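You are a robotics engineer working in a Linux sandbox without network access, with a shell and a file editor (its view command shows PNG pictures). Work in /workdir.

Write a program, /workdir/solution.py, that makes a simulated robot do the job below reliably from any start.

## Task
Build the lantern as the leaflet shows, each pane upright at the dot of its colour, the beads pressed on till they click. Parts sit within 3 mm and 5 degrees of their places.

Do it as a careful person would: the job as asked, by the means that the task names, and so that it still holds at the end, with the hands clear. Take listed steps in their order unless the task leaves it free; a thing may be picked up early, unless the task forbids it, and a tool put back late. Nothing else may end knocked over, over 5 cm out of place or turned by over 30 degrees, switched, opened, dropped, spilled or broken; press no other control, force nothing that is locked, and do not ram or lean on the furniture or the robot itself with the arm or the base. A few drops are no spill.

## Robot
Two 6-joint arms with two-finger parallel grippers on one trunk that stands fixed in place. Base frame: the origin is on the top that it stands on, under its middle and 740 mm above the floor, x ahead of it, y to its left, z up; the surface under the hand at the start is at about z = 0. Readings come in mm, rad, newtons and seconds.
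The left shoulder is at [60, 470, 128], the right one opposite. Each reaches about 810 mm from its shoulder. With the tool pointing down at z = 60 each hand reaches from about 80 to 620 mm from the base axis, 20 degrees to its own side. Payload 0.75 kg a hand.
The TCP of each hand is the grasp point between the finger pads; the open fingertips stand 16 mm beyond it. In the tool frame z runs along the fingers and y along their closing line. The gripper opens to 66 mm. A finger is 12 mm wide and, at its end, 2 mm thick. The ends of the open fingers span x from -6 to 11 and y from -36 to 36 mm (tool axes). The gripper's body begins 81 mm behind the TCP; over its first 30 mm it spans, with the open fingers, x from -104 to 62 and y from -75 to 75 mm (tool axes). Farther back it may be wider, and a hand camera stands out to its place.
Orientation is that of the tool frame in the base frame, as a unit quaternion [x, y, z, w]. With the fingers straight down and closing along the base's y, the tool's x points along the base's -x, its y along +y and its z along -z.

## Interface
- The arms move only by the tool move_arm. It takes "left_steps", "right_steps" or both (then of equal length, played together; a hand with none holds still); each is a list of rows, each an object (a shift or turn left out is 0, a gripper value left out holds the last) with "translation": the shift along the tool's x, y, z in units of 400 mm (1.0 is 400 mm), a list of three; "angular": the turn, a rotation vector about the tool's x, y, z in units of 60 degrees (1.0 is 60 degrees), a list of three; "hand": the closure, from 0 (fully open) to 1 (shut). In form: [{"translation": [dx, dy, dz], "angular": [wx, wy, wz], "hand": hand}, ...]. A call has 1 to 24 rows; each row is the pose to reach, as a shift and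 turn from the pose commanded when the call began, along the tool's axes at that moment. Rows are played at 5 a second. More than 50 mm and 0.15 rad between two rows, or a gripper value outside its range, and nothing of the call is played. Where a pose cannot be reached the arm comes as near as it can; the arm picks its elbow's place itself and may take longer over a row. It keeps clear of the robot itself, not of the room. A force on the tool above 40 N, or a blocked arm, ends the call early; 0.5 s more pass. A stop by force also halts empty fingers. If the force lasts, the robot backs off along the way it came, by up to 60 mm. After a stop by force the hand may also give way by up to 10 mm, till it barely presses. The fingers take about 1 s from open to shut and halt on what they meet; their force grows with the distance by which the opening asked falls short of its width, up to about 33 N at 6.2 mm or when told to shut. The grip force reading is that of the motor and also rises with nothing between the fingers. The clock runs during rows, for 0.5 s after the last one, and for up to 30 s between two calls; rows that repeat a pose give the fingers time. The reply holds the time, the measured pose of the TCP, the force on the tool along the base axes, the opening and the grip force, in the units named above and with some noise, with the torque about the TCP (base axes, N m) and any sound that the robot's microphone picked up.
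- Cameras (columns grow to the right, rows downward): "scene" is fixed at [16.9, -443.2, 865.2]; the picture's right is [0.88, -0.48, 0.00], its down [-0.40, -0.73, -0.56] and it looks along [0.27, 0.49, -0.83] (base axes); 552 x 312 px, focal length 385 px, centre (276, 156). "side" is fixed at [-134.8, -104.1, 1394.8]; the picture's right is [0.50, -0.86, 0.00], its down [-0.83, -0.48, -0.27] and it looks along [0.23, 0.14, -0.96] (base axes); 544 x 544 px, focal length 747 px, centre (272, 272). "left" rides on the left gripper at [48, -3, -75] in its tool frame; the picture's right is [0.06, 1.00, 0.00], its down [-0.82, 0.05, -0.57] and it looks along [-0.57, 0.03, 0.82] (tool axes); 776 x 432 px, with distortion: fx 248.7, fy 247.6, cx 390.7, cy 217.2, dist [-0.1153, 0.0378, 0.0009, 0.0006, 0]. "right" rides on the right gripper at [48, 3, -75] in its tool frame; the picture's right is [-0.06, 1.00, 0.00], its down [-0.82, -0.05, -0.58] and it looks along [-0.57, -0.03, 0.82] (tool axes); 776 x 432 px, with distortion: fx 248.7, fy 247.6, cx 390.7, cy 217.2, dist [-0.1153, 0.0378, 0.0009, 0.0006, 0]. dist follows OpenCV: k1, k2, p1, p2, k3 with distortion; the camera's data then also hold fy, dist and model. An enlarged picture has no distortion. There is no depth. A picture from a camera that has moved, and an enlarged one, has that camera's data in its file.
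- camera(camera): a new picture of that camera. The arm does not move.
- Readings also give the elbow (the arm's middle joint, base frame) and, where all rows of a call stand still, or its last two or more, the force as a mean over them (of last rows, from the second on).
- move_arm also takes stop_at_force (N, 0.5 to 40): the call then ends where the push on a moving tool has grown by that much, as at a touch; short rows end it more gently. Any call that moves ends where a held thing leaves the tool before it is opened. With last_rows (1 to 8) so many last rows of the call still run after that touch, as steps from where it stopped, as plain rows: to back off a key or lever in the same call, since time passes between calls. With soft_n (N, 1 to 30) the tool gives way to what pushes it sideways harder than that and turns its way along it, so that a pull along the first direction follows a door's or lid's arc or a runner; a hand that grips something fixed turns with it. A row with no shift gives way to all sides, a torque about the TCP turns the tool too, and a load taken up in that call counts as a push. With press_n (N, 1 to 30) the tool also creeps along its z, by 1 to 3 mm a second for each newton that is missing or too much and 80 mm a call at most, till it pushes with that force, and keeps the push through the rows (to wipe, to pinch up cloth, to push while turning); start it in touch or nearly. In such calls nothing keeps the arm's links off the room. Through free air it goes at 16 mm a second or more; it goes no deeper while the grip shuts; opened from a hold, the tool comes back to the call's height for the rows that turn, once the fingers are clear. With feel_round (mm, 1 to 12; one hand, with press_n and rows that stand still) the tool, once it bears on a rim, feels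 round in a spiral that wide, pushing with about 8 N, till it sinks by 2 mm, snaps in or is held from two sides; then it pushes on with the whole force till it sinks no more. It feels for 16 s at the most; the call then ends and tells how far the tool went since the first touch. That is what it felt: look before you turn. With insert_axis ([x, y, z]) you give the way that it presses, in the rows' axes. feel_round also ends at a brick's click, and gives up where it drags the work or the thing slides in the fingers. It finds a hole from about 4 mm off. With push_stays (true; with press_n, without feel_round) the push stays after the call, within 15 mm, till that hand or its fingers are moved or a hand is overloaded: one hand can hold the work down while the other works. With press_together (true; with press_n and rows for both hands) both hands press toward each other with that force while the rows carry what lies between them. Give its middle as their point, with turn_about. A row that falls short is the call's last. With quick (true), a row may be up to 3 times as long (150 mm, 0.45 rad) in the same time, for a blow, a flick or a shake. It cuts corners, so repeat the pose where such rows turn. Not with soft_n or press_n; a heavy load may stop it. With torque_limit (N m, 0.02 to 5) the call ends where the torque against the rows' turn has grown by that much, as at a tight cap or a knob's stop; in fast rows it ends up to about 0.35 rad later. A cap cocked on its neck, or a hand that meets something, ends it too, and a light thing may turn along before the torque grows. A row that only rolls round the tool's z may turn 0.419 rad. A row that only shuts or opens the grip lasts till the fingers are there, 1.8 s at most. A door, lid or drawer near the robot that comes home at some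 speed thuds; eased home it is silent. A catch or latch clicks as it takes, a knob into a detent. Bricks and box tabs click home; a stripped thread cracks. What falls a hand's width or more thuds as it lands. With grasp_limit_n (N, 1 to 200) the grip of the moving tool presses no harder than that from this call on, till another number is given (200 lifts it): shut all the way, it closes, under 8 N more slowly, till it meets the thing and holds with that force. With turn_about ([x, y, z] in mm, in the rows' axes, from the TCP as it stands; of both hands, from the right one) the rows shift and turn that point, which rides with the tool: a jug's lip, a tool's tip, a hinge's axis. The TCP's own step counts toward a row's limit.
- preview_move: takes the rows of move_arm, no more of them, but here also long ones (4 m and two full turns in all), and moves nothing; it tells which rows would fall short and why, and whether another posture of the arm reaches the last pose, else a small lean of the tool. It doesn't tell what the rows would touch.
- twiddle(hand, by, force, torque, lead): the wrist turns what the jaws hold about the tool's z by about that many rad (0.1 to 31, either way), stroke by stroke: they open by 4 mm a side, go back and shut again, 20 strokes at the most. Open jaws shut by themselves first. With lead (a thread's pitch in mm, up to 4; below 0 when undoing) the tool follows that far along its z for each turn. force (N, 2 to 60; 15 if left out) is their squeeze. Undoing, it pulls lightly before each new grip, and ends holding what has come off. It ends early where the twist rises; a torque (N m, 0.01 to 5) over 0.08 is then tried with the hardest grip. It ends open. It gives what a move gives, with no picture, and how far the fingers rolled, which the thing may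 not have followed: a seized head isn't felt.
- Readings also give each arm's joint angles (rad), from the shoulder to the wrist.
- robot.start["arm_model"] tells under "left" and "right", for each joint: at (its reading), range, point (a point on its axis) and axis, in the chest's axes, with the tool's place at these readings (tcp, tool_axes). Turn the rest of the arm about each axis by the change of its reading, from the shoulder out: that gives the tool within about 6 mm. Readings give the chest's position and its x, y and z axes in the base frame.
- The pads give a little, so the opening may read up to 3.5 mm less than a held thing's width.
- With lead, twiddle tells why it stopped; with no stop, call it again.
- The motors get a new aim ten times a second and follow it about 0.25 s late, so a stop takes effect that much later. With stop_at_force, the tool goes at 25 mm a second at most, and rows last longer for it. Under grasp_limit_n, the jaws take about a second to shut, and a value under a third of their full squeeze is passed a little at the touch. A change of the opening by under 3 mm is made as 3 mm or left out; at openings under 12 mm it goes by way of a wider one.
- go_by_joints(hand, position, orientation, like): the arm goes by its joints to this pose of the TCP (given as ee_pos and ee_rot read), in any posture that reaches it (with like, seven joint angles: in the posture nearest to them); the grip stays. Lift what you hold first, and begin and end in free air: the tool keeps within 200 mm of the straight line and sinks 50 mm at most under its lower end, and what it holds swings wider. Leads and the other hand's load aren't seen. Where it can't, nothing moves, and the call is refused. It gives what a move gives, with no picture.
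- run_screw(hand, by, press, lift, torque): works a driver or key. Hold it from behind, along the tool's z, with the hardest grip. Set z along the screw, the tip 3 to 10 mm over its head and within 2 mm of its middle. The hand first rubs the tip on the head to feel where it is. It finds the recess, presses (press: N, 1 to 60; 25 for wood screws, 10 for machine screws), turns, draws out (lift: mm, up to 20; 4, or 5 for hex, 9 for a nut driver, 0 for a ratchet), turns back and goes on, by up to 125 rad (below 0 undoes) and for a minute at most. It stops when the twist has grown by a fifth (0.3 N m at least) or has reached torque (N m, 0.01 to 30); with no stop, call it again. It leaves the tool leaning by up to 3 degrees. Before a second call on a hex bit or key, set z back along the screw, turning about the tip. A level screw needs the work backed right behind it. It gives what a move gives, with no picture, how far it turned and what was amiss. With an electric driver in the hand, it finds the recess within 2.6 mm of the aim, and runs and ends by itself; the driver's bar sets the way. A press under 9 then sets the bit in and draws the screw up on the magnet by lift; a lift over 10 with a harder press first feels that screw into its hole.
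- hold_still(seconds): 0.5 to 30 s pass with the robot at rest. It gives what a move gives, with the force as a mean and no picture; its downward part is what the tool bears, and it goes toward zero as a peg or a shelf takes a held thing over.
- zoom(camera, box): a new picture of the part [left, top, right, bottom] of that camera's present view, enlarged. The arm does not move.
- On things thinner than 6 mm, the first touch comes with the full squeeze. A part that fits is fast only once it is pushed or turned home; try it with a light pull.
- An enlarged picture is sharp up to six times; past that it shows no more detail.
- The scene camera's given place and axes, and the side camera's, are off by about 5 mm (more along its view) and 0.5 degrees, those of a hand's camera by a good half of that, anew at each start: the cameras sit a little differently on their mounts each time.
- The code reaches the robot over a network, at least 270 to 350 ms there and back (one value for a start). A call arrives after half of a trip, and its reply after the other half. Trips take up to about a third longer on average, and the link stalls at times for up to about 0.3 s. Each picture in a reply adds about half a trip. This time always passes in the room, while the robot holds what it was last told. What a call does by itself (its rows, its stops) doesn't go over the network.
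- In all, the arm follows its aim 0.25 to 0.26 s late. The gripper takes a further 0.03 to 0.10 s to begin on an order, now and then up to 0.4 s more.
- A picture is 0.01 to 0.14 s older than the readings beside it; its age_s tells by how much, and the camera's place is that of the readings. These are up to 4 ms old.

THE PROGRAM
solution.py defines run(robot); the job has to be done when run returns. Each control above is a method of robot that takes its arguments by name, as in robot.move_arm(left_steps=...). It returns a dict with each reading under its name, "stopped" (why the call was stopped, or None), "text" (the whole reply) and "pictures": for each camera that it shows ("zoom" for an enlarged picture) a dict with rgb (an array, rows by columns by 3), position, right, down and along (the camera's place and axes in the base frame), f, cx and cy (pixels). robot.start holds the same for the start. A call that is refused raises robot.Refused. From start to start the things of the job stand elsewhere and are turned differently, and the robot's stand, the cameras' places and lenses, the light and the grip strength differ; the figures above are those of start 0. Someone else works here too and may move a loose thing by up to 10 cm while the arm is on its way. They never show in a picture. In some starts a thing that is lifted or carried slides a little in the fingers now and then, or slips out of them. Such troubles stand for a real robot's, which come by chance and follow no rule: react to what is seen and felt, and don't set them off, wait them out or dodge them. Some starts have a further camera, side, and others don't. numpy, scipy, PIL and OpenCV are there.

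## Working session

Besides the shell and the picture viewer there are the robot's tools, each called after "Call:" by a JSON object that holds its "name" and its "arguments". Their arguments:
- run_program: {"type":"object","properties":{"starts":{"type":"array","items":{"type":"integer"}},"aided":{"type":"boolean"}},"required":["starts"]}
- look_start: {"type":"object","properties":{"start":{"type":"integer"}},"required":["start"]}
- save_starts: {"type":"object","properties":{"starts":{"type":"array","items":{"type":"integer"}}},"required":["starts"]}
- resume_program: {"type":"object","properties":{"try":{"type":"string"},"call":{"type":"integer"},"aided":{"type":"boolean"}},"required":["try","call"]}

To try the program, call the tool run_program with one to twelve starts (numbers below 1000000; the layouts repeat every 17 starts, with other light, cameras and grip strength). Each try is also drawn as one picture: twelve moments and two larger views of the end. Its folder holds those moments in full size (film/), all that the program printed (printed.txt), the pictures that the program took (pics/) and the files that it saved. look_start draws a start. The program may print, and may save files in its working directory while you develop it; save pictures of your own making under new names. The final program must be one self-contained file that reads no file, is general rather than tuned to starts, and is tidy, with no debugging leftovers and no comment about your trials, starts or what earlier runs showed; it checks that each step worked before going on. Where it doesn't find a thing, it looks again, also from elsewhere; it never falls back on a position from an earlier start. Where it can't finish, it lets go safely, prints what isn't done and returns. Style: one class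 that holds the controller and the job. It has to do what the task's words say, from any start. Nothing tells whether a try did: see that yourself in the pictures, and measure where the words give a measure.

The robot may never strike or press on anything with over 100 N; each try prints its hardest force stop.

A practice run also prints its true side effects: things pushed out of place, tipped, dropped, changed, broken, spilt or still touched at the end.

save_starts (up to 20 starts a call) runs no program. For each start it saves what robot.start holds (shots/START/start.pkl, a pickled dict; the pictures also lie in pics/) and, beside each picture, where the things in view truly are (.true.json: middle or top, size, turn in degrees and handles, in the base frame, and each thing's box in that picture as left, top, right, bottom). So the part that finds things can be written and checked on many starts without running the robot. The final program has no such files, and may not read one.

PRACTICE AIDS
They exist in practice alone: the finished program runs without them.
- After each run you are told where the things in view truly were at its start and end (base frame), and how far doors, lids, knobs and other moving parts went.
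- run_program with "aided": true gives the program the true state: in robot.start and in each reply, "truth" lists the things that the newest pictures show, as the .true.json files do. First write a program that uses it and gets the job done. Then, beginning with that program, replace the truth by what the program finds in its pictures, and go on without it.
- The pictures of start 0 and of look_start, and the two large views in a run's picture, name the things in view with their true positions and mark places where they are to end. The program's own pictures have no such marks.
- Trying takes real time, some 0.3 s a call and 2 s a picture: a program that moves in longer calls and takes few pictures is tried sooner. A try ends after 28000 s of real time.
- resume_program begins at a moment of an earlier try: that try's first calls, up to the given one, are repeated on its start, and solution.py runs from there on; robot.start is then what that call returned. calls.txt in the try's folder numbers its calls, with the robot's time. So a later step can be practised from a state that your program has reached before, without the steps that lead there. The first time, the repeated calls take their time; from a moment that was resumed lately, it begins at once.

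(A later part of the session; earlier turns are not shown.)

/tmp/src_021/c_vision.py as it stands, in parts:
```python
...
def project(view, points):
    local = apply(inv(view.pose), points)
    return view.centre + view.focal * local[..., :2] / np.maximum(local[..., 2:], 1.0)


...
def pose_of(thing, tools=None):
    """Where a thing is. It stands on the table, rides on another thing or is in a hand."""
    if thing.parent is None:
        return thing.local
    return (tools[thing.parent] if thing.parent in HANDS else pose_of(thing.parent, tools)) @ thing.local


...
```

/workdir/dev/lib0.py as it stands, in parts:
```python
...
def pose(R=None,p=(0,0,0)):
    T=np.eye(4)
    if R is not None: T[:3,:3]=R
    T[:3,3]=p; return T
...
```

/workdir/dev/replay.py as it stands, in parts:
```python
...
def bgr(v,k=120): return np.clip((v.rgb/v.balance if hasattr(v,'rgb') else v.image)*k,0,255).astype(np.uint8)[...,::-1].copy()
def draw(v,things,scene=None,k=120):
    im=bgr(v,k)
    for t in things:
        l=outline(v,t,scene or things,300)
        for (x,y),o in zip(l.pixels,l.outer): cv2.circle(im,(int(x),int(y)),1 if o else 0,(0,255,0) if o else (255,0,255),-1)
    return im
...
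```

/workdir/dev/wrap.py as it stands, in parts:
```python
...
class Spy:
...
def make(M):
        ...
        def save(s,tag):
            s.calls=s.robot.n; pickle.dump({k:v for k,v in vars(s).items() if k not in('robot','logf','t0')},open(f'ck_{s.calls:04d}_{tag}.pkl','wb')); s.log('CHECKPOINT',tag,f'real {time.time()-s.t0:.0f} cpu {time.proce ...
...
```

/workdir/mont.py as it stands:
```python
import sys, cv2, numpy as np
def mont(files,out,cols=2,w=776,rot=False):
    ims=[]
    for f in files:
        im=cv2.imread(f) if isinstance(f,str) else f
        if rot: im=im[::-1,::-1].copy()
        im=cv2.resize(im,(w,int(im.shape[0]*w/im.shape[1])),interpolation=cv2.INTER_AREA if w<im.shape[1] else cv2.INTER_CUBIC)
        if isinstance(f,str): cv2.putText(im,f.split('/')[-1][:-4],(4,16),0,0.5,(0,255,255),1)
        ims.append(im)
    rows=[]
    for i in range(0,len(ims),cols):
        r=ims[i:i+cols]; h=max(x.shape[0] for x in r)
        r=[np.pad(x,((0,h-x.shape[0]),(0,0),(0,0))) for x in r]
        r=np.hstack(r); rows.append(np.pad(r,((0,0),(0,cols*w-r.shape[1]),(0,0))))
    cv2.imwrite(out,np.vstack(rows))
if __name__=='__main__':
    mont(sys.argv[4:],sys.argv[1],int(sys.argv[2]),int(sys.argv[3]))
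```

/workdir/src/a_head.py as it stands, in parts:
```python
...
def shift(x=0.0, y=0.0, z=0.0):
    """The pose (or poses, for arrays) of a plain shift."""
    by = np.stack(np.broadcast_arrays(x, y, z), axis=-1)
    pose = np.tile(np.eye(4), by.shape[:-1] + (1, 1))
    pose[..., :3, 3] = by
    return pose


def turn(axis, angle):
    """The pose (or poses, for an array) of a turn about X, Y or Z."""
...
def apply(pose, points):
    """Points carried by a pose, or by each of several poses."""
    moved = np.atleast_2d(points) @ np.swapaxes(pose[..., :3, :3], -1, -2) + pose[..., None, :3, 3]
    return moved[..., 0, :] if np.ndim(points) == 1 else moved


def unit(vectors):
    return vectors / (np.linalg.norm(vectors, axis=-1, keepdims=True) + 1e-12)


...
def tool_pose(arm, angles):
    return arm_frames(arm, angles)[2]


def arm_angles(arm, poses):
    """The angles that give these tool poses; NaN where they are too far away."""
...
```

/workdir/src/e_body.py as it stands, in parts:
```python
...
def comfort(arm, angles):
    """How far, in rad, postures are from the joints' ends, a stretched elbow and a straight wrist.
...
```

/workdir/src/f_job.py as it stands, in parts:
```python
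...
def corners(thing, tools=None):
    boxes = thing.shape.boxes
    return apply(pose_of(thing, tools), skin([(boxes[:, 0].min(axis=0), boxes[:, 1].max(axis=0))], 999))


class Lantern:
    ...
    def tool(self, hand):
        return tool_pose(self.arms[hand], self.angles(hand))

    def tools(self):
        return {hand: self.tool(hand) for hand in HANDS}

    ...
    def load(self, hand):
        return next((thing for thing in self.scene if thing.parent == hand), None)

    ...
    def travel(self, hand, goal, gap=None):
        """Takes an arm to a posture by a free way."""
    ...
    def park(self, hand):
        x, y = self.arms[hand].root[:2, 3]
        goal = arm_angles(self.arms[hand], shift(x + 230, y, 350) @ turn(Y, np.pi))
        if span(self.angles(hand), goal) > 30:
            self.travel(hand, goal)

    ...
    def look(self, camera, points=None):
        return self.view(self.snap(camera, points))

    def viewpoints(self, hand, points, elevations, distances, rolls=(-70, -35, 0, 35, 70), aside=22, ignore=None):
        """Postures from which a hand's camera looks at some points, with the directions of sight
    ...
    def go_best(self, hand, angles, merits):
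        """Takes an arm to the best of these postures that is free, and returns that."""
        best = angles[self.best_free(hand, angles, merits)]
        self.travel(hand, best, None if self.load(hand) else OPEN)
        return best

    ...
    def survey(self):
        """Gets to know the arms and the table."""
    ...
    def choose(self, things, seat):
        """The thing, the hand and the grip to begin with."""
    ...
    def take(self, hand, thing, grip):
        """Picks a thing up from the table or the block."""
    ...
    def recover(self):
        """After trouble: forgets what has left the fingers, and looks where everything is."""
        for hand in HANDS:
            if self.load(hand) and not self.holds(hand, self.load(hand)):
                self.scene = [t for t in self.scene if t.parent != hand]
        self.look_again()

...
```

```bash
cd /workdir; dev/lg 026_start2 . 150 | awk '/fit_roof/{f=1} f' | grep -v -E 'poise|CHECK' | cut -c1-150 | sed -E 's/ro[0-9]+\/[0-9]+|pa[0-9]+\/[0-9]+|po[0-9]+\/[0-9]+ |li[0-9]+\/[0-9]+//g; s/  +/ /g' | head -120
```

```text
593 choose bead left at (227.2 -53.4 0|0 0 0) tilt 10
599 locate bead True gain 0.50 be85/67 (227.6 -54.4 0|0 0 0)
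602 close_on gap 16.9 force 28.8 (-2.9 0 20.6|-150.9 87.0 -13.5)
614 measure True part (-1.5 1.1 1.4|0 -0.3 0) base (0.3 -1.0 0|0 0 0.1) ba42/368 be44/114 [4.7, -1.8,
617 measure True part (0.1 0 0.2|0 0 0) base (0 0.3 0|0 0 0) ba31/111 be51/100 [4.7, -1.8, -0.6, 4.1]
622 sink 0.5 0 (-0.1 -0.4 0.9|-0.2 0 0.2) F 1 0 4
625 measure True part (0 0 0|0 0 0) base (0 0 0|0 0 0) ba23/81 be41/94 [4.7, -1.8, -0.6, 4.1]
626 sink -5.5 0 (0.6 -0.8 0.4|-0.4 -0.6 0.2) F 0 1 12
627 sink -1.6 5 (0.3 -0.7 0.2|-0.1 -0.2 0.1) F -4 4 7
628 sink -1.8 10 (0.5 -1.0 -0.5|-0.1 -0.2 0.1) F 3 -2 15
629 NOTE move_arm None ['heard: snap']
629 sink -2.5 15 (0.4 -0.8 -1.1|0 -0.1 0.1) F 4 -1 16
633 locate bead True gain 0.70 be100/29 (40.8 44.2 115.5|-0.3 -0.6 0.6)
633 insert True
633 choose bead left at (278.9 32.0 0|0 0 0) tilt 10
639 locate bead True gain 0.52 be82/68 (279.7 31.6 0|0 0 0)
642 close_on gap 17.4 force 29.0 (-2.4 0 19.1|-137.5 105.6 -12.4)
652 measure True part (-2.0 -0.8 1.6|0.2 0 -0.1) base (-0.9 0.7 0|0 0 1.0) ba21/220 be45/122 be45/80
655 measure False part (0 0 0|0 0 0) base (0 0 0|0 0 0) ba32/125 be21/105 be41/31 [4.5, -1.6, -0.5, 4.1]
656 insert False
666 measure True part (0.7 1.7 1.8|0 -0.2 0.2) base (-0.3 0.7 0|0 0 0.2) ba17/203 be59/147 be76/130 
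669 measure True part (0.1 0 0.2|0 0 0) base (0.2 -0.2 0|0 0 -0.1) ba25/105 be36/119 be61/89 [4.5, -1.4, -0.7, 4.1]
672 sink 0.5 0 (0.5 -0.5 1.2|-0.6 -0.5 -0.1) F 1 -1 6
675 measure True part (0 0 -0.1|0 0 0) base (0.1 -0.3 0|0 0 0) ba23/84 be25/104 be75/87 [4.5, -1.4, -0.7, 4.1]
676 sink -5.5 0 (0.5 -0.3 0.5|-0.3 -0.3 -0.1) F -2 3 17
677 sink -1.5 5 (0.5 -0.3 0.4|-0.3 -0.3 -0.1) F -2 3 13
678 sink -1.6 10 (0.4 0.4 -0.9|0 -0.1 -0.1) F -2 1 11
679 NOTE move_arm None ['heard: snap']
679 sink -2.9 15 (0.1 0.8 -2.6|0.2 0.2 0) F -2 1 17
683 locate bead True gain 0.72 be83/31 (-41.5 44.5 114.6|-0.4 -0.1 0.6)
683 insert True
683 choose bead left at (82.0 43.3 0|0 0 0) tilt 10
687 locate bead True gain 0.52 be100/68 (81.9 43.0 0|0 0 0)
691 close_on gap 17.4 force 29.1 (-2.0 0 19.2|22.2 168.7 1.5)
700 measure True part (-0.8 -0.9 1.2|-0.1 -0.6 0.2) base (-0.1 0.1 0|0 0 0) ba23/231 be51/79 be36/13
703 measure True part (0.2 0 0|0 0 0) base (0.2 -0.2 0|0 0 -0.1) ba15/97 be30/50 be32/102 be57/123 [4.
708 sink 0.5 0 (-1.5 1.5 6.7|0.5 0.5 -0.2) F 1 -1 13
709 sink 0.5 0 (-1.7 1.6 6.7|0.6 0.6 -0.2) F 0 0 10
713 measure False part (0 0 0|0 0 0) base (0 0 0|0 0 0) ba17/97 be45/37 be19/100 be57/128 [4.0, -1.2, 
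714 insert False
721 measure True part (-1.1 -0.9 -0.6|0 -0.2 -0.1) base (0.1 0.4 0|0 0 0.1) ba38/249 be57/84 be50/1
724 measure True part (0 0 0.1|0 0 0) base (0 -0.3 0|0 0 -0.1) ba48/111 be38/44 be57/85 be57/98 [4.4, 
728 sink 0.5 0 (-1.6 0.2 6.3|0.1 0.5 -0.2) F 2 0 12
729 sink 0.5 0 (-1.9 0.3 6.2|0.2 0.7 -0.2) F 1 -1 12
733 measure True part (0.1 0 -0.1|0 0 0) base (0 -0.2 0|0 0 0) ba46/115 be61/34 be50/86 be59/102 [4.2,
737 sink 0.5 0 (-1.7 1.1 5.5|0.4 0.6 -0.2) F 2 -2 11
738 sink 0.5 0 (-1.9 1.1 5.4|0.3 0.8 -0.2) F 3 -4 11
742 measure True part (0 0 0|0 0 0) base (0 -0.1 0|0 0 0) ba47/117 be62/29 be29/85 be60/103 [4.2, -1.
747 sink 0.5 0 (-1.3 1.0 6.4|0.4 0.7 0) F 0 3 8
748 sink 0.5 0 (-1.3 1.0 6.4|0.3 0.7 -0.1) F 0 0 10
752 measure True part (0.2 0 0|0 0 0) base (0 0 0|0 0 0) ba49/114 be67/34 be27/86 be58/103 [4.1, -1.2,
755 sink 0.5 0 (-2.8 0.9 6.0|0.5 0.7 -0.1) F 1 -2 12
756 sink 0.5 0 (-2.9 0.9 6.1|0.3 0.8 0) F 5 -4 10
760 measure True part (0.2 0 0|0 0 0) base (0.1 0 0|0 0 0) ba47/117 be51/31 be34/87 be55/105 [4.2, -1.
762 sink 0.5 0 (-2.0 0.9 5.7|0.3 0.6 -0.2) F 1 0 12
763 sink 0.5 0 (-2.0 0.9 5.7|0.3 0.6 -0.2) F 2 -3 10
766 insert False
772 choose bead left at (138.7 -62.0 0|0 0 134.9) tilt 0
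777 locate bead True gain 0.48 be66/69 (134.3 -59.9 0|0 0 134.9)
780 close_on gap 16.7 force 29.2 (0.8 0 18.9|-90.0 -155.8 -0.2)
790 measure True part (-2.4 1.1 0.9|-0.3 -0.3 -0.3) base (-0.2 0.2 0|0 0 0.1) ba37/252 be60/74 be45
793 measure True part (0 0 -0.1|0 0 0) base (0 -0.1 0|0 0 -0.1) ba26/116 be44/45 be42/89 be53/107 [3.
797 sink 0.5 0 (-1.8 3.6 5.2|0.7 0.4 0.1) F 4 -3 11
798 sink 0.5 0 (-1.8 3.6 5.2|0.7 0.4 0.1) F 3 -2 11
802 measure False part (0 0 0|0 0 0) base (0 0 0|0 0 0) ba42/116 be46/41 be19/89 be40/108 [3.8, -1.2, 
803 insert False
808 measure True part (-0.1 -0.2 -1.3|0.3 -0.5 0.1) base (-0.1 0.1 0|0 0 -0.4) ba37/264 be63/65 be3
811 measure True part (0 0 0.1|0 0 0) base (0.1 -0.1 0|0 0 0) ba29/150 be71/21 be33/81 be73/112 [4.2, -1.2, -0
816 sink 0.5 0 (-0.6 1.0 4.0|0.3 0.2 0.3) F 2 0 9
817 sink 0.5 0 (-0.6 1.0 4.0|0.4 0.1 0.3) F 2 0 9
820 measure False part (0 0 0|0 0 0) base (0 0 0|0 0 0) ba32/129 be24/74 be29/121 [4.2, -1.2, -0.4, 4.1]
821 insert False
827 choose bead left at (201.5 -1.4 0|0 0 -179.8) tilt 20
831 locate bead True gain 0.52 be79/78 (198.0 6.1 0|0 0 -179.8)
834 close_on gap 17.4 force 29.1 (5.1 0 19.9|132.1 -100.7 -22.9)
842 measure True part (0.5 -1.0 1.2|-0.3 0.2 0.1) base (-1.0 1.3 0|0 0 -0.9) ba19/237 be50/62 be54/1
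845 measure True part (0 0 0.1|0 0 0) base (0.1 -0.2 0|0 0 0) ba14/135 be0/10 be48/119 be60/153 [4.6,
850 sink 0.5 0 (-0.3 2.2 4.9|0.9 0.3 0) F 1 1 8
851 sink 0.5 0 (0 1.4 4.0|0.5 0.3 -0.1) F 2 -2 9
854 measure True part (-0.1 0 -0.1|0 0 0) base (-0.3 0 0|0 0 -0.4) ba15/111 be35/114 be60/127 [4.5, -
855 insert False
860 measure True part (-0.3 0 -0.6|0.2 0.3 0.1) base (-0.7 -0.2 0|0 0 0) ba22/243 be49/69 be43/161 b
863 measure True part (0 0 0.1|0 0 0) base (0.2 -0.1 0|0 0 0) ba15/135 be0/12 be42/117 be62/165 [4.2
868 sink 0.5 0 (0 1.1 3.6|0.2 0.1 -0.1) F 2 -2 9
869 sink 0.5 0 (0 1.1 3.4|0.4 0.1 -0.2) F 0 0 7
872 measure True part (0 0 -0.1|0 0 0) base (-0.1 0.2 0|0 0 -0.4) ba15/106 be42/110 be55/121 [4.0, -1
873 sink -5.5 0 (-0.4 3.3 2.2|1.1 0.5 -0.1) F -2 1 13
874 sink 0.1 5 (-0.4 3.4 2.2|1.0 0.4 -0.2) F -2 2 6
875 sink 0.1 10 (-0.4 3.3 2.1|0.8 0.4 -0.2) F 2 -1 10
876 sink 0 15 (-0.4 3.3 2.0|0.7 0.5 -0.2) F 3 -4 12
877 sink 0 20 (-0.1 3.1 2.0|0.6 0.2 -0.1) F 4 -6 14
885 sink -3.7 0 (3.2 -2.4 4.3|-0.8 -0.8 0.4) F 2 -2 10
886 sink -6.5 0 (4.2 -3.6 3.8|-1.2 -1.0 0.4) F 2 -2 12
887 sink 1.9 5 (1.0 0 4.3|-0.3 -0.4 0.3) F -1 1 9
888 sink 2.4 10 (0.4 0.4 4.4|0 -0.2 0.2) F -2 1 11
889 sink 2.4 15 (0.4 0.4 4.4|-0.1 -0.1 -0.1) F 0 0 16
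890 sink 2.4 20 (0.3 0.4 4.3|-0.1 0 0.1) F -1 3 20
891 sink 2.3 25 (0.4 0.6 4.2|0 0 0) F -3 5 21
892 sink 2.2 30 (0.7 0.7 4.1|0 0 0) F 0 3 26
895 locate bead True gain 0.48 be46/50 (-44.2 -40.9 117.3|0.4 -0.4 -164.3)
895 insert True
895 choose bead left at (283.6 -113.5 0|0 0 0) tilt 20
900 locate bead True gain 0.53 be100/67 (284.1 -113.1 0|0 0 0)
903 close_on gap 15.2 force 28.6 (-7.7 0 19.9|-116.2 116.0 -21.1)
914 measure True part (-2.1 -0.4 1.7|-0.1 -0.9 0.1) base (-3.5 1.8 0|0 0 -3.6) ba42/242 be45/187 be45
917 measure True part (0.2 0 -0.2|0 0 0) base (0 -0.3 0|0 0 -0.1) ba10/20 be34/145 be68/104 be1/102 be46/79 [4.8, -1.5, -0.5
921 NOTE move_arm stopped in row 5 (left hand): the held thing left the tool; the commanded pose is now the measured one ['heard: thud', 'stopped in r
921 sink 0.5 0 (0.4 2.6 2.0|0.1 0.3 -0.3) F -1 0 3
923 measure False part (0 0 0|0 0 0) base (0 0 0|0 0 0) be20/117 be0/60 be1/155 be43/44 [4.8, -1.5, -0.5, 4.1]
924 insert False
933 measure False part (0 0 0|0 0 0) base (0 0 0|0 0 0) ba50/227 be65/169 be0/57 be7/163 be60/141 [4.
933 measure False part (0 0 0|0 0 0) base (0 0 0|0 0 0) ba51/229 be64/170 be5/156 be6/163 be61/119 [4
933 RAISE in line_up RuntimeError("the bead or the base isn't where it should be")
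950 follow_base (333.4 187.3 0|0 0 -1.1)
950 find leaflet 0.35@518,162
950 find block 0.74@373,-118
950 find_panes 
950 find bead 0.29@365,-1
950 take_stock True
950 choose bead left at (364.7 -1.0 0|0 0 0) tilt 10
```

```bash
cd /workdir; d=runs/026_start2; python3 - <<'E'
import re,glob
# index of overlay pictures by call
log=open('/workdir/runs/026_start2/log.txt').read().split('\n')
E
ls $d | grep measure_bead | sed -n '1,80p' | tr '\n' ' ' | sed 's/_measure_bead.jpg//g'
```

```text
v116 v117 v118 v119 v120 v121 v122 v125 v126 v127 v128 v129 v130 v131 v132 v133 v134 v135 v136 v139 v140 v141 v142 v143 v144 v145 v146 v147 v148 v149 v150 v151 v152 v153 v154 v155 v156 v157 v158 v160 v161 v162 v163 v164 v165 v166 v167 v168 v169 v170 v171 v172 v173 v175 v176 v177 v178 v179 v180 v181 v182 v183 v184 v185 v186 v187 v188 v191 v192 v193 v194 v195 v196 v197 v198 v199 v200 v201 v202 v203 
```

```bash
cd /workdir; d=runs/026_start2; python3 mont.py m1.png 2 776 $(for i in 139 140 141 142 143 144; do echo $d/v${i}_measure_bead.jpg; done); echo ok
```

```text
ok
```

View /workdir/m1.png

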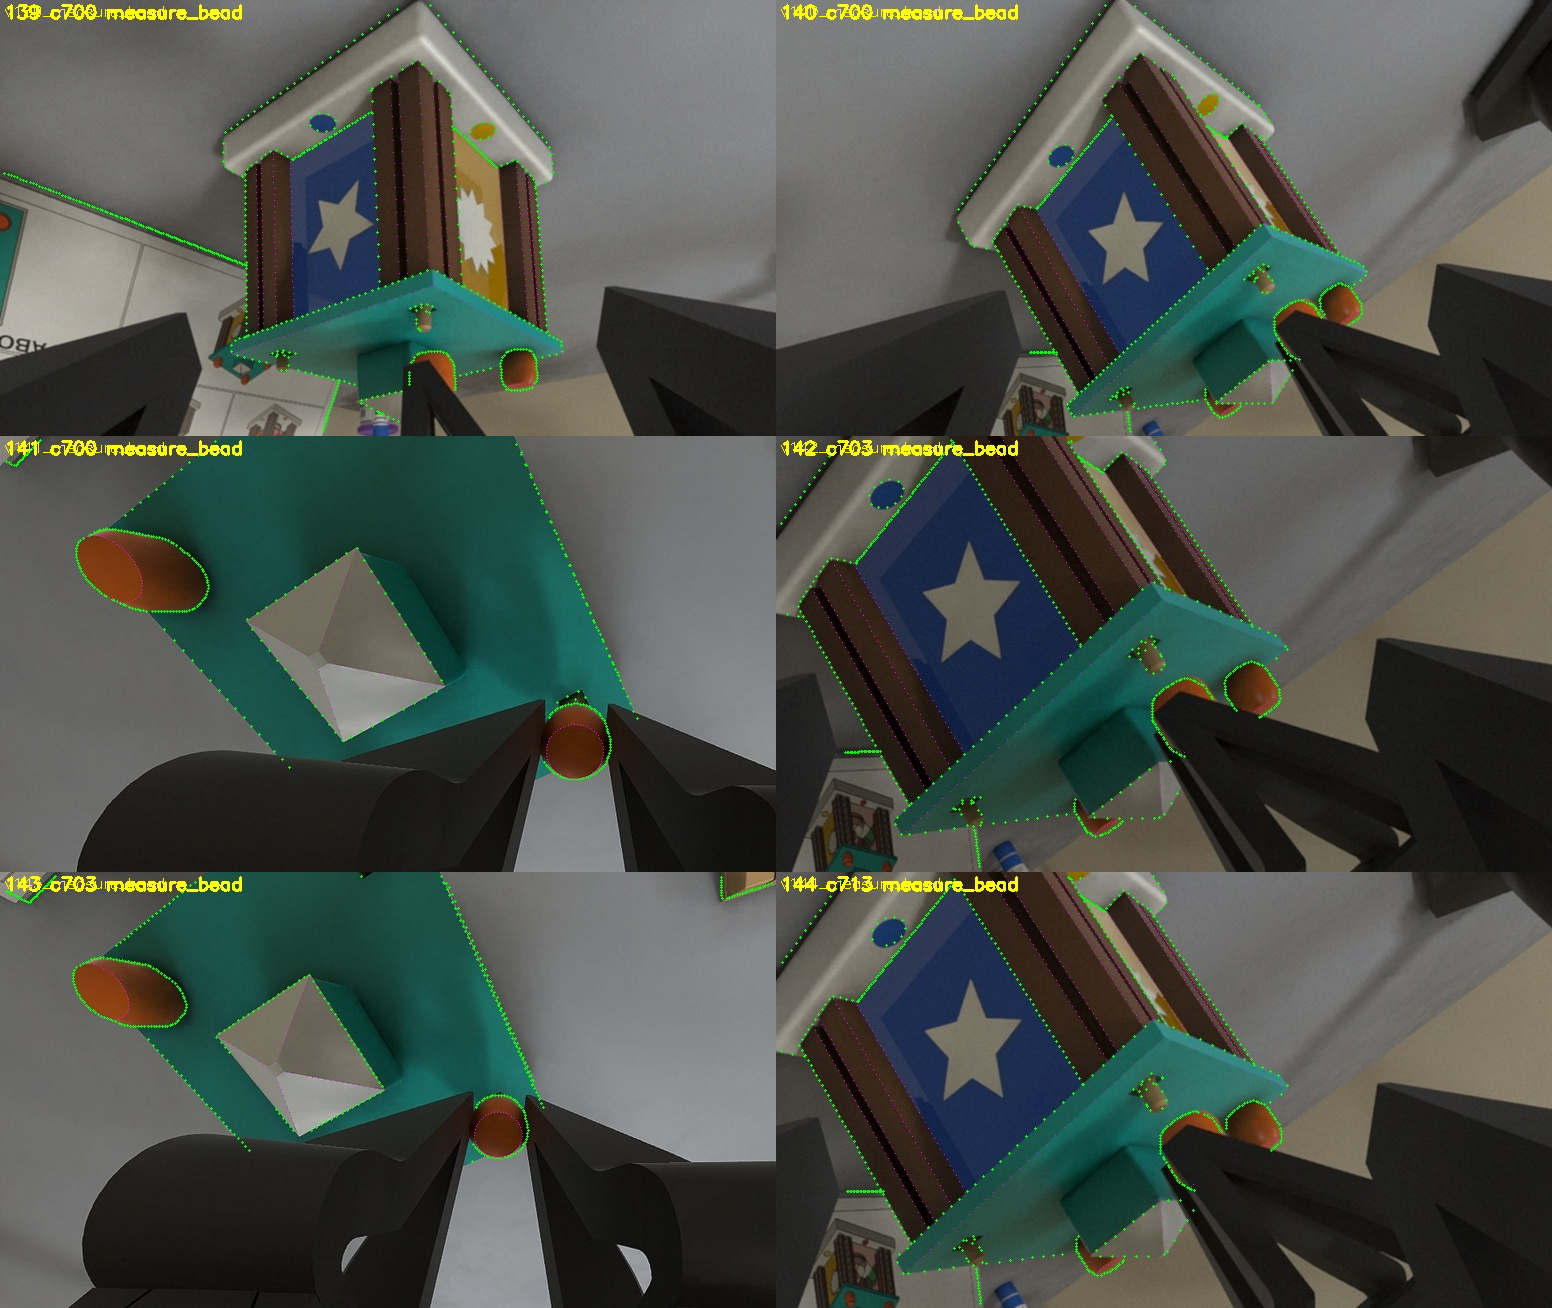

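```bash
cd /workdir; cat > /tmp/crop.py <<'E'
import sys,cv2,numpy as np
out=sys.argv[1]; ims=[]
for a in sys.argv[2:]:
    f,x,y,r=a.split(':'); im=cv2.imread(f); x,y,r=int(x),int(y),int(r); im=cv2.copyMakeBorder(im,r,r,r,r,0)
    ims.append(cv2.resize(im[y:y+2*r,x:x+2*r],(500,500),interpolation=cv2.INTER_CUBIC))
while len(ims)%3: ims.append(0*ims[0])
cv2.imwrite(out,np.vstack([np.hstack(ims[i:i+3]) for i in range(0,len(ims),3)]))
E
d=runs/026_start2; python3 /tmp/crop.py m1.png $d/v139_measure_bead.jpg:425:340:60 $d/v140_measure_bead.jpg:505:305:60 $d/v141_measure_bead.jpg:575:295:70 $d/v142_measure_bead.jpg:395:255:70 $d/v143_measure_bead.jpg:498:250:50 $d/v144_measure_bead.jpg:395:255:70; echo ok
```

```text
ok
```

View /workdir/m1.png

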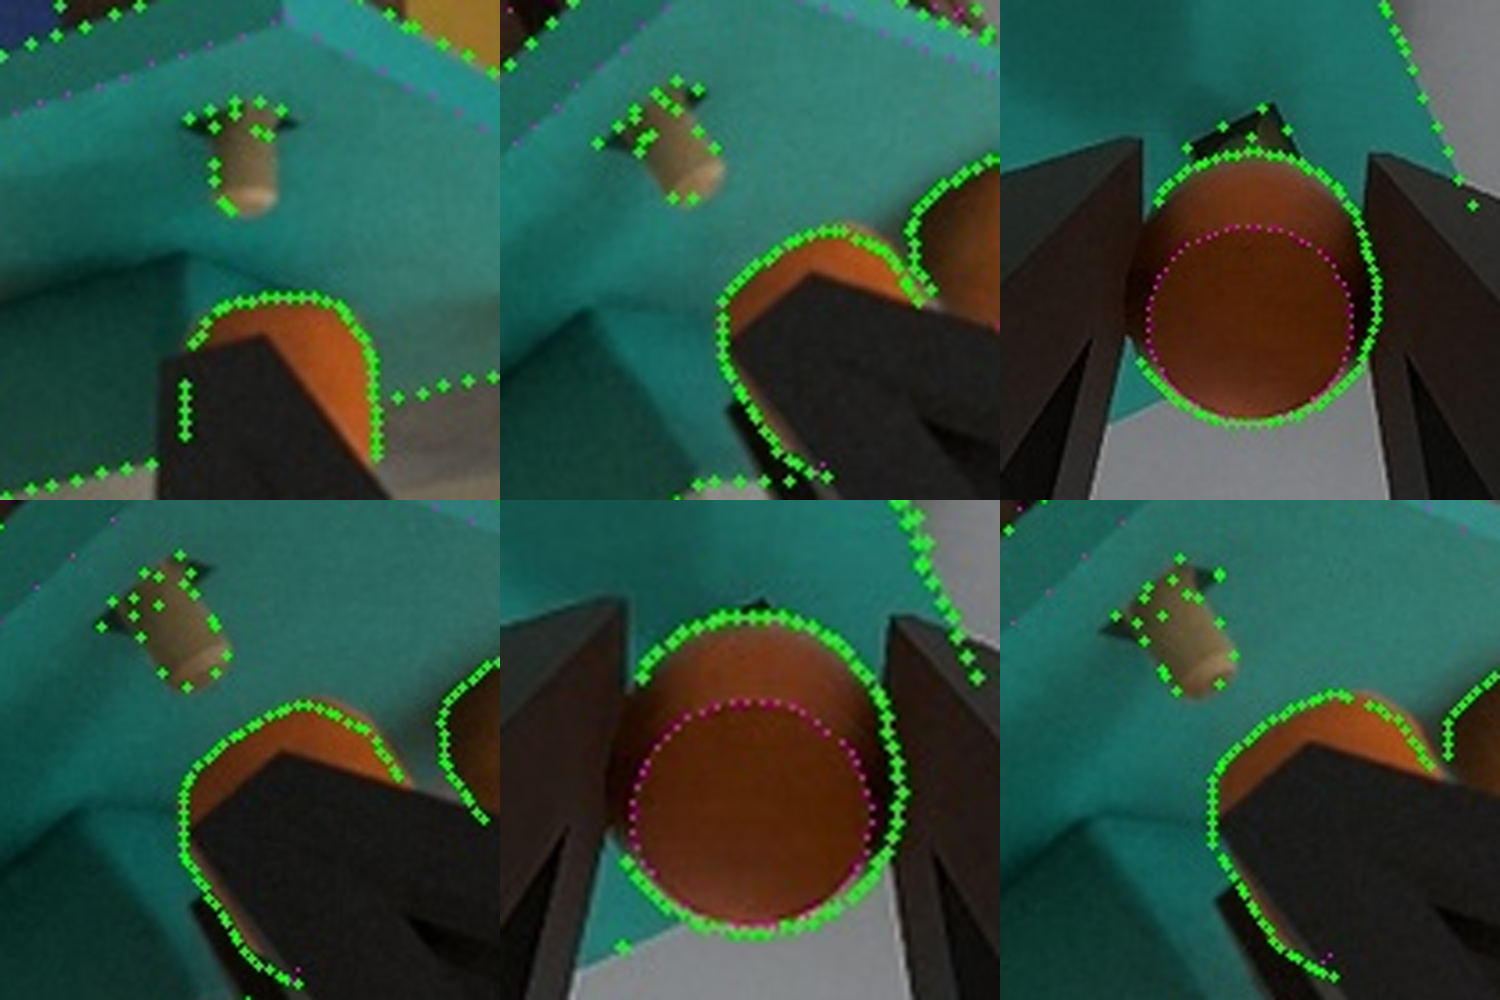

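```bash
cd /workdir; cat > solution.py <<'E'
import sys; sys.path[:0]=['/workdir/src','/workdir/dev']
import f_job as M, wrap as Wr
from f_job import *
import pickle
def run(robot):
    L=Wr.make(M)(robot); L.survey()
    beads=[t for t in L.scene if t.kind=='bead']; seat=shift(42,42,116)
    thing,hand,grip=L.choose(beads,seat); L.take(hand,thing,grip); o=OTHER[hand]
    side=1 if hand=='left' else -1
    views=[]
    for tilt in (0,50):
        best=None
        P=shift(280,0,330)@turn(X,-side*tilt*DEG)@turn(Z,np.arange(24)*15*DEG)@inv(thing.local)
        a=arm_angles(L.arms[hand],P); L.park(o); L.travel(hand,a[np.argmax(comfort(L.arms[hand],a))])
        pts=corners(thing,L.tools())
        for el in ((0,20) if tilt==0 else (-20,0)):
            angles,sights,shown=L.viewpoints(o,pts,(el,),(130,160,200),range(-180,180,30),aside=10)
            far=np.linalg.norm(tool_pose(L.arms[o],angles)[:,:3,3]-pts.mean(0),axis=1)
            axis=pose_of(thing,L.tools())[:3,2]; ty=L.tool(hand)[:3,1]
            try: L.go_best(o,angles,-far/300+(sights@axis if tilt else -np.abs(sights@ty)))
            except RuntimeError as e: print(e); continue
            M.FINEST=12; views.append(L.look(o,pts)); L.draw(views[-1:],'bead',[thing])
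    views.append(L.look(hand,pts)); L.draw(views[-1:],'own',[thing])
    pickle.dump((views,thing),open('views.pkl','wb')); L.save('end')
E
```

```text
(no output)
```

Call:
{"name": "run_program", "arguments": {"starts": [9]}}

```text
start 9: the program crashed; ended at 165 s after 74 calls; force stops 0; side effects: lantern bead2 is still touched; picture: runs/027_start9/film.png
truly, at the start (base frame, mm): lantern base middle [297.0, -87.0, 62.0], turned 96.0 degrees; battery tea light middle [68.0, 86.0, 18.0], turned -156.0 degrees; grooved post middle [436.0, 385.0, 45.0], turned 32.0 degrees; grooved post middle [300.0, 257.0, 45.0], turned 160.0 degrees; grooved post middle [262.0, 106.0, 45.0], turned -78.0 degrees; grooved post middle [89.0, -117.0, 45.0], turned 175.0 degrees; lantern pane middle [331.0, -297.0, 51.0], turned 5.0 degrees; lantern pane middle [341.0, -400.0, 51.0], turned 5.0 degrees; lantern pane middle [327.0, -250.0, 51.0], turned 5.0 degrees; lantern pane middle [336.0, -350.0, 51.0], turned 5.0 degrees; lantern roof middle [159.0, 302.0, 21.0], turned 76.0 degrees; cap bead middle [45.0, -82.0, 9.0], turned -149.0 degrees; cap bead middle [45.0, -185.0, 9.0], turned 73.0 degrees; cap bead middle [245.0, -203.0, 9.0], turned 111.0 degrees; cap bead middle [111.0, -273.0, 9.0], turned -9.0 degrees; slotted block middle [334.0, -323.0, 11.0], turned -85.0 degrees
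truly, at the end (base frame, mm): lantern base middle [297.0, -87.0, 62.0], turned 96.0 degrees; battery tea light middle [68.0, 86.0, 18.0], turned -156.0 degrees; grooved post middle [436.0, 385.0, 45.0], turned 32.0 degrees; grooved post middle [300.0, 257.0, 45.0], turned 160.0 degrees; grooved post middle [262.0, 106.0, 45.0], turned -78.0 degrees; grooved post middle [89.0, -117.0, 45.0], turned 175.0 degrees; lantern pane middle [331.0, -297.0, 51.0], turned 5.0 degrees; lantern pane middle [341.0, -400.0, 51.0], turned 5.0 degrees; lantern pane middle [327.0, -250.0, 51.0], turned 5.0 degrees; lantern pane middle [336.0, -350.0, 51.0], turned 5.0 degrees; lantern roof middle [159.0, 302.0, 21.0], turned 76.0 degrees; cap bead middle [45.0, -82.0, 9.0], turned -149.0 degrees; cap bead middle [44.0, -187.0, 45.0], turned 74.0 degrees; cap bead middle [245.0, -203.0, 9.0], turned 111.0 degrees; cap bead middle [111.0, -273.0, 9.0], turned -9.0 degrees; slotted block middle [334.0, -323.0, 11.0], turned -85.0 degrees
Traceback (most recent call last):
  File "solution.py", line 14, in run
    a=arm_angles(L.arms[hand],P); L.park(o); L.travel(hand,a[np.argmax(comfort(L.arms[hand],a))])
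                                             ~~~~~~~~^^^^^^^^^^^^^^^^^^^^^^^^^^^^^^^^^^^^^^^^^^^^
  File "/workdir/dev/wrap.py", line 40, in g
    try: r=f(s,*a,**k)
           ~^^^^^^^^^^
  File "/workdir/src/f_job.py", line 157, in travel
    raise RuntimeError("a pose is out of reach")
RuntimeError: a pose is out of reach
```

```bash
cd /workdir; sed -i 's/P=shift(280,0,330)/P=shift(240,side*60,200)/' solution.py
```

```text
(no output)
```

Call:
{"name": "run_program", "arguments": {"starts": [9]}}

```text
start 9: the program ran to its end; ended at 177 s after 78 calls; force stops 0; side effects: lantern bead2 is still touched; picture: runs/028_start9/film.png
truly, at the start (base frame, mm): lantern base middle [297.0, -87.0, 62.0], turned 96.0 degrees; battery tea light middle [68.0, 86.0, 18.0], turned -156.0 degrees; grooved post middle [436.0, 385.0, 45.0], turned 32.0 degrees; grooved post middle [300.0, 257.0, 45.0], turned 160.0 degrees; grooved post middle [262.0, 106.0, 45.0], turned -78.0 degrees; grooved post middle [89.0, -117.0, 45.0], turned 175.0 degrees; lantern pane middle [331.0, -297.0, 51.0], turned 5.0 degrees; lantern pane middle [341.0, -400.0, 51.0], turned 5.0 degrees; lantern pane middle [327.0, -250.0, 51.0], turned 5.0 degrees; lantern pane middle [336.0, -350.0, 51.0], turned 5.0 degrees; lantern roof middle [159.0, 302.0, 21.0], turned 76.0 degrees; cap bead middle [45.0, -82.0, 9.0], turned -149.0 degrees; cap bead middle [45.0, -185.0, 9.0], turned 73.0 degrees; cap bead middle [245.0, -203.0, 9.0], turned 111.0 degrees; cap bead middle [111.0, -273.0, 9.0], turned -9.0 degrees; slotted block middle [334.0, -323.0, 11.0], turned -85.0 degrees
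truly, at the end (base frame, mm): lantern base middle [297.0, -87.0, 62.0], turned 96.0 degrees; battery tea light middle [68.0, 86.0, 18.0], turned -156.0 degrees; grooved post middle [436.0, 385.0, 45.0], turned 32.0 degrees; grooved post middle [300.0, 257.0, 45.0], turned 160.0 degrees; grooved post middle [262.0, 106.0, 45.0], turned -78.0 degrees; grooved post middle [89.0, -117.0, 45.0], turned 175.0 degrees; lantern pane middle [331.0, -297.0, 51.0], turned 5.0 degrees; lantern pane middle [341.0, -400.0, 51.0], turned 5.0 degrees; lantern pane middle [327.0, -250.0, 51.0], turned 5.0 degrees; lantern pane middle [336.0, -350.0, 51.0], turned 5.0 degrees; lantern roof middle [159.0, 302.0, 21.0], turned 76.0 degrees; cap bead middle [45.0, -82.0, 9.0], turned -149.0 degrees; cap bead middle [243.0, -66.0, 207.0], turned 88.0 degrees; cap bead middle [245.0, -203.0, 9.0], turned 111.0 degrees; cap bead middle [111.0, -273.0, 9.0], turned -9.0 degrees; slotted block middle [334.0, -323.0, 11.0], turned -85.0 degrees
the left camera finds no place to look from
the left camera finds no place to look from
the left camera finds no place to look from
the left camera finds no place to look from
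```

```bash
cd /workdir; sed -i 's/(130,160,200)/(190,220,260,300,350)/; s/((0,20) if tilt==0 else (-20,0))/((5,20) if tilt==0 else (-15,0,15))/; s/for tilt in (0,50)/for tilt in (0,60)/' solution.py
```

```text
(no output)
```

Call:
{"name": "run_program", "arguments": {"starts": [9]}}

```text
start 9: the program crashed; ended at 157 s after 69 calls; force stops 0; side effects: none; picture: runs/029_start9/film.png
truly, at the start (base frame, mm): lantern base middle [297.0, -87.0, 62.0], turned 96.0 degrees; battery tea light middle [68.0, 86.0, 18.0], turned -156.0 degrees; grooved post middle [436.0, 385.0, 45.0], turned 32.0 degrees; grooved post middle [300.0, 257.0, 45.0], turned 160.0 degrees; grooved post middle [262.0, 106.0, 45.0], turned -78.0 degrees; grooved post middle [89.0, -117.0, 45.0], turned 175.0 degrees; lantern pane middle [331.0, -297.0, 51.0], turned 5.0 degrees; lantern pane middle [341.0, -400.0, 51.0], turned 5.0 degrees; lantern pane middle [327.0, -250.0, 51.0], turned 5.0 degrees; lantern pane middle [336.0, -350.0, 51.0], turned 5.0 degrees; lantern roof middle [159.0, 302.0, 21.0], turned 76.0 degrees; cap bead middle [45.0, -82.0, 9.0], turned -149.0 degrees; cap bead middle [45.0, -185.0, 9.0], turned 73.0 degrees; cap bead middle [245.0, -203.0, 9.0], turned 111.0 degrees; cap bead middle [111.0, -273.0, 9.0], turned -9.0 degrees; slotted block middle [334.0, -323.0, 11.0], turned -85.0 degrees
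truly, at the end (base frame, mm): lantern base middle [297.0, -87.0, 62.0], turned 96.0 degrees; battery tea light middle [68.0, 86.0, 18.0], turned -156.0 degrees; grooved post middle [436.0, 385.0, 45.0], turned 32.0 degrees; grooved post middle [300.0, 257.0, 45.0], turned 160.0 degrees; grooved post middle [262.0, 106.0, 45.0], turned -78.0 degrees; grooved post middle [89.0, -117.0, 45.0], turned 175.0 degrees; lantern pane middle [331.0, -297.0, 51.0], turned 5.0 degrees; lantern pane middle [341.0, -400.0, 51.0], turned 5.0 degrees; lantern pane middle [327.0, -250.0, 51.0], turned 5.0 degrees; lantern pane middle [336.0, -350.0, 51.0], turned 5.0 degrees; lantern roof middle [159.0, 302.0, 21.0], turned 76.0 degrees; cap bead middle [45.0, -82.0, 9.0], turned -149.0 degrees; cap bead middle [116.0, -231.0, 9.0], turned 76.0 degrees; cap bead middle [245.0, -203.0, 9.0], turned 111.0 degrees; cap bead middle [111.0, -273.0, 9.0], turned -9.0 degrees; slotted block middle [334.0, -323.0, 11.0], turned -85.0 degrees
Traceback (most recent call last):
  File "solution.py", line 8, in run
    thing,hand,grip=L.choose(beads,seat); L.take(hand,thing,grip); o=OTHER[hand]
                                          ~~~~~~^^^^^^^^^^^^^^^^^
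  File "/workdir/dev/wrap.py", line 40, in g
    try: r=f(s,*a,**k)
           ~^^^^^^^^^^
  File "/workdir/src/f_job.py", line 637, in take
    raise RuntimeError(f"the {thing.kind} isn't where it was")
RuntimeError: the bead isn't where it was
```

```bash
cd /workdir; python3 - <<'E'
s=open('solution.py').read()
s=s.replace('''    beads=[t for t in L.scene if t.kind=='bead']; seat=shift(42,42,116)
    thing,hand,grip=L.choose(beads,seat); L.take(hand,thing,grip); o=OTHER[hand]
''','''    for _ in range(3):
        beads=[t for t in L.scene if t.kind=='bead']; seat=shift(42,42,116)
        thing,hand,grip=L.choose(beads,seat); o=OTHER[hand]
        try: L.take(hand,thing,grip); break
        except RuntimeError: L.recover()
''')
open('solution.py','w').write(s)
E
```

```text
(no output)
```

Call:
{"name": "run_program", "arguments": {"starts": [9]}}

```text
start 9: the program ran to its end; ended at 206 s after 89 calls; force stops 0; side effects: lantern bead2 is still touched; picture: runs/030_start9/film.png
truly, at the start (base frame, mm): lantern base middle [297.0, -87.0, 62.0], turned 96.0 degrees; battery tea light middle [68.0, 86.0, 18.0], turned -156.0 degrees; grooved post middle [436.0, 385.0, 45.0], turned 32.0 degrees; grooved post middle [300.0, 257.0, 45.0], turned 160.0 degrees; grooved post middle [262.0, 106.0, 45.0], turned -78.0 degrees; grooved post middle [89.0, -117.0, 45.0], turned 175.0 degrees; lantern pane middle [331.0, -297.0, 51.0], turned 5.0 degrees; lantern pane middle [341.0, -400.0, 51.0], turned 5.0 degrees; lantern pane middle [327.0, -250.0, 51.0], turned 5.0 degrees; lantern pane middle [336.0, -350.0, 51.0], turned 5.0 degrees; lantern roof middle [159.0, 302.0, 21.0], turned 76.0 degrees; cap bead middle [45.0, -82.0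, 9.0], turned -149.0 degrees; cap bead middle [45.0, -185.0, 9.0], turned 73.0 degrees; cap bead middle [245.0, -203.0, 9.0], turned 111.0 degrees; cap bead middle [111.0, -273.0, 9.0], turned -9.0 degrees; slotted block middle [334.0, -323.0, 11.0], turned -85.0 degrees
truly, at the end (base frame, mm): lantern base middle [297.0, -87.0, 62.0], turned 96.0 degrees; battery tea light middle [68.0, 86.0, 18.0], turned -156.0 degrees; grooved post middle [436.0, 385.0, 45.0], turned 32.0 degrees; grooved post middle [300.0, 257.0, 45.0], turned 160.0 degrees; grooved post middle [262.0, 106.0, 45.0], turned -78.0 degrees; grooved post middle [89.0, -117.0, 45.0], turned 175.0 degrees; lantern pane middle [331.0, -297.0, 51.0], turned 5.0 degrees; lantern pane middle [341.0, -400.0, 51.0], turned 5.0 degrees; lantern pane middle [327.0, -250.0, 51.0], turned 5.0 degrees; lantern pane middle [336.0, -350.0, 51.0], turned 5.0 degrees; lantern roof middle [159.0, 302.0, 21.0], turned 76.0 degrees; cap bead middle [45.0, -82.0, 9.0], turned -149.0 degrees; cap bead middle [242.0, -68.0, 205.0], turned 59.0 degrees; cap bead middle [245.0, -203.0, 9.0], turned 111.0 degrees; cap bead middle [111.0, -273.0, 9.0], turned -9.0 degrees; leaflet middle [565.0, 35.0, 133.0], turned -89.0 degrees
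the left camera finds no place to look from
the left camera finds no place to look from
```

```bash
cd /workdir; d=runs/030_start9; ls $d/*.jpg; python3 - <<'E'
import pickle,sys,cv2,numpy as np
sys.path[:0]=['/workdir/src','/workdir/dev']
from replay import *
views,thing=pickle.load(open('runs/030_start9/views.pkl','rb'))
ims=[]
for v in views:
    c=project(v,apply(pose_of(thing,v.tools),(0,0,9))); d=np.linalg.norm(v.pose[:3,3]-pose_of(thing,v.tools)[:3,3]); k=v.focal/d; print(k,d, np.degrees(np.arcsin(unit(v.pose[:3,3]-apply(pose_of(thing,v.tools),(0,0,9)))@pose_of(thing,v.tools)[:3,2])))
    r=int(17*k); im=cv2.copyMakeBorder(bgr(v,150),r,r,r,r,0); x,y=c.astype(int); ims.append(cv2.resize(im[y:y+2*r,x:x+2*r],(680,680),interpolation=cv2.INTER_CUBIC))
cv2.imwrite('m1.png',np.vstack([np.hstack(ims[:2]),np.hstack(ims[2:4])]))
E
```

```text
runs/030_start9/v001_locate_bead.jpg
runs/030_start9/v002_bead.jpg
runs/030_start9/v003_bead.jpg
runs/030_start9/v004_bead.jpg
runs/030_start9/v005_own.jpg
3.8662221005130393 351.0144954734793 5.600505014771947
5.239287353105205 260.95152028447 19.4240619114218
7.393309392310099 184.0988828921054 -45.70560205164795
10.853517184772338 107.27398134436383 70.89735356590171
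```

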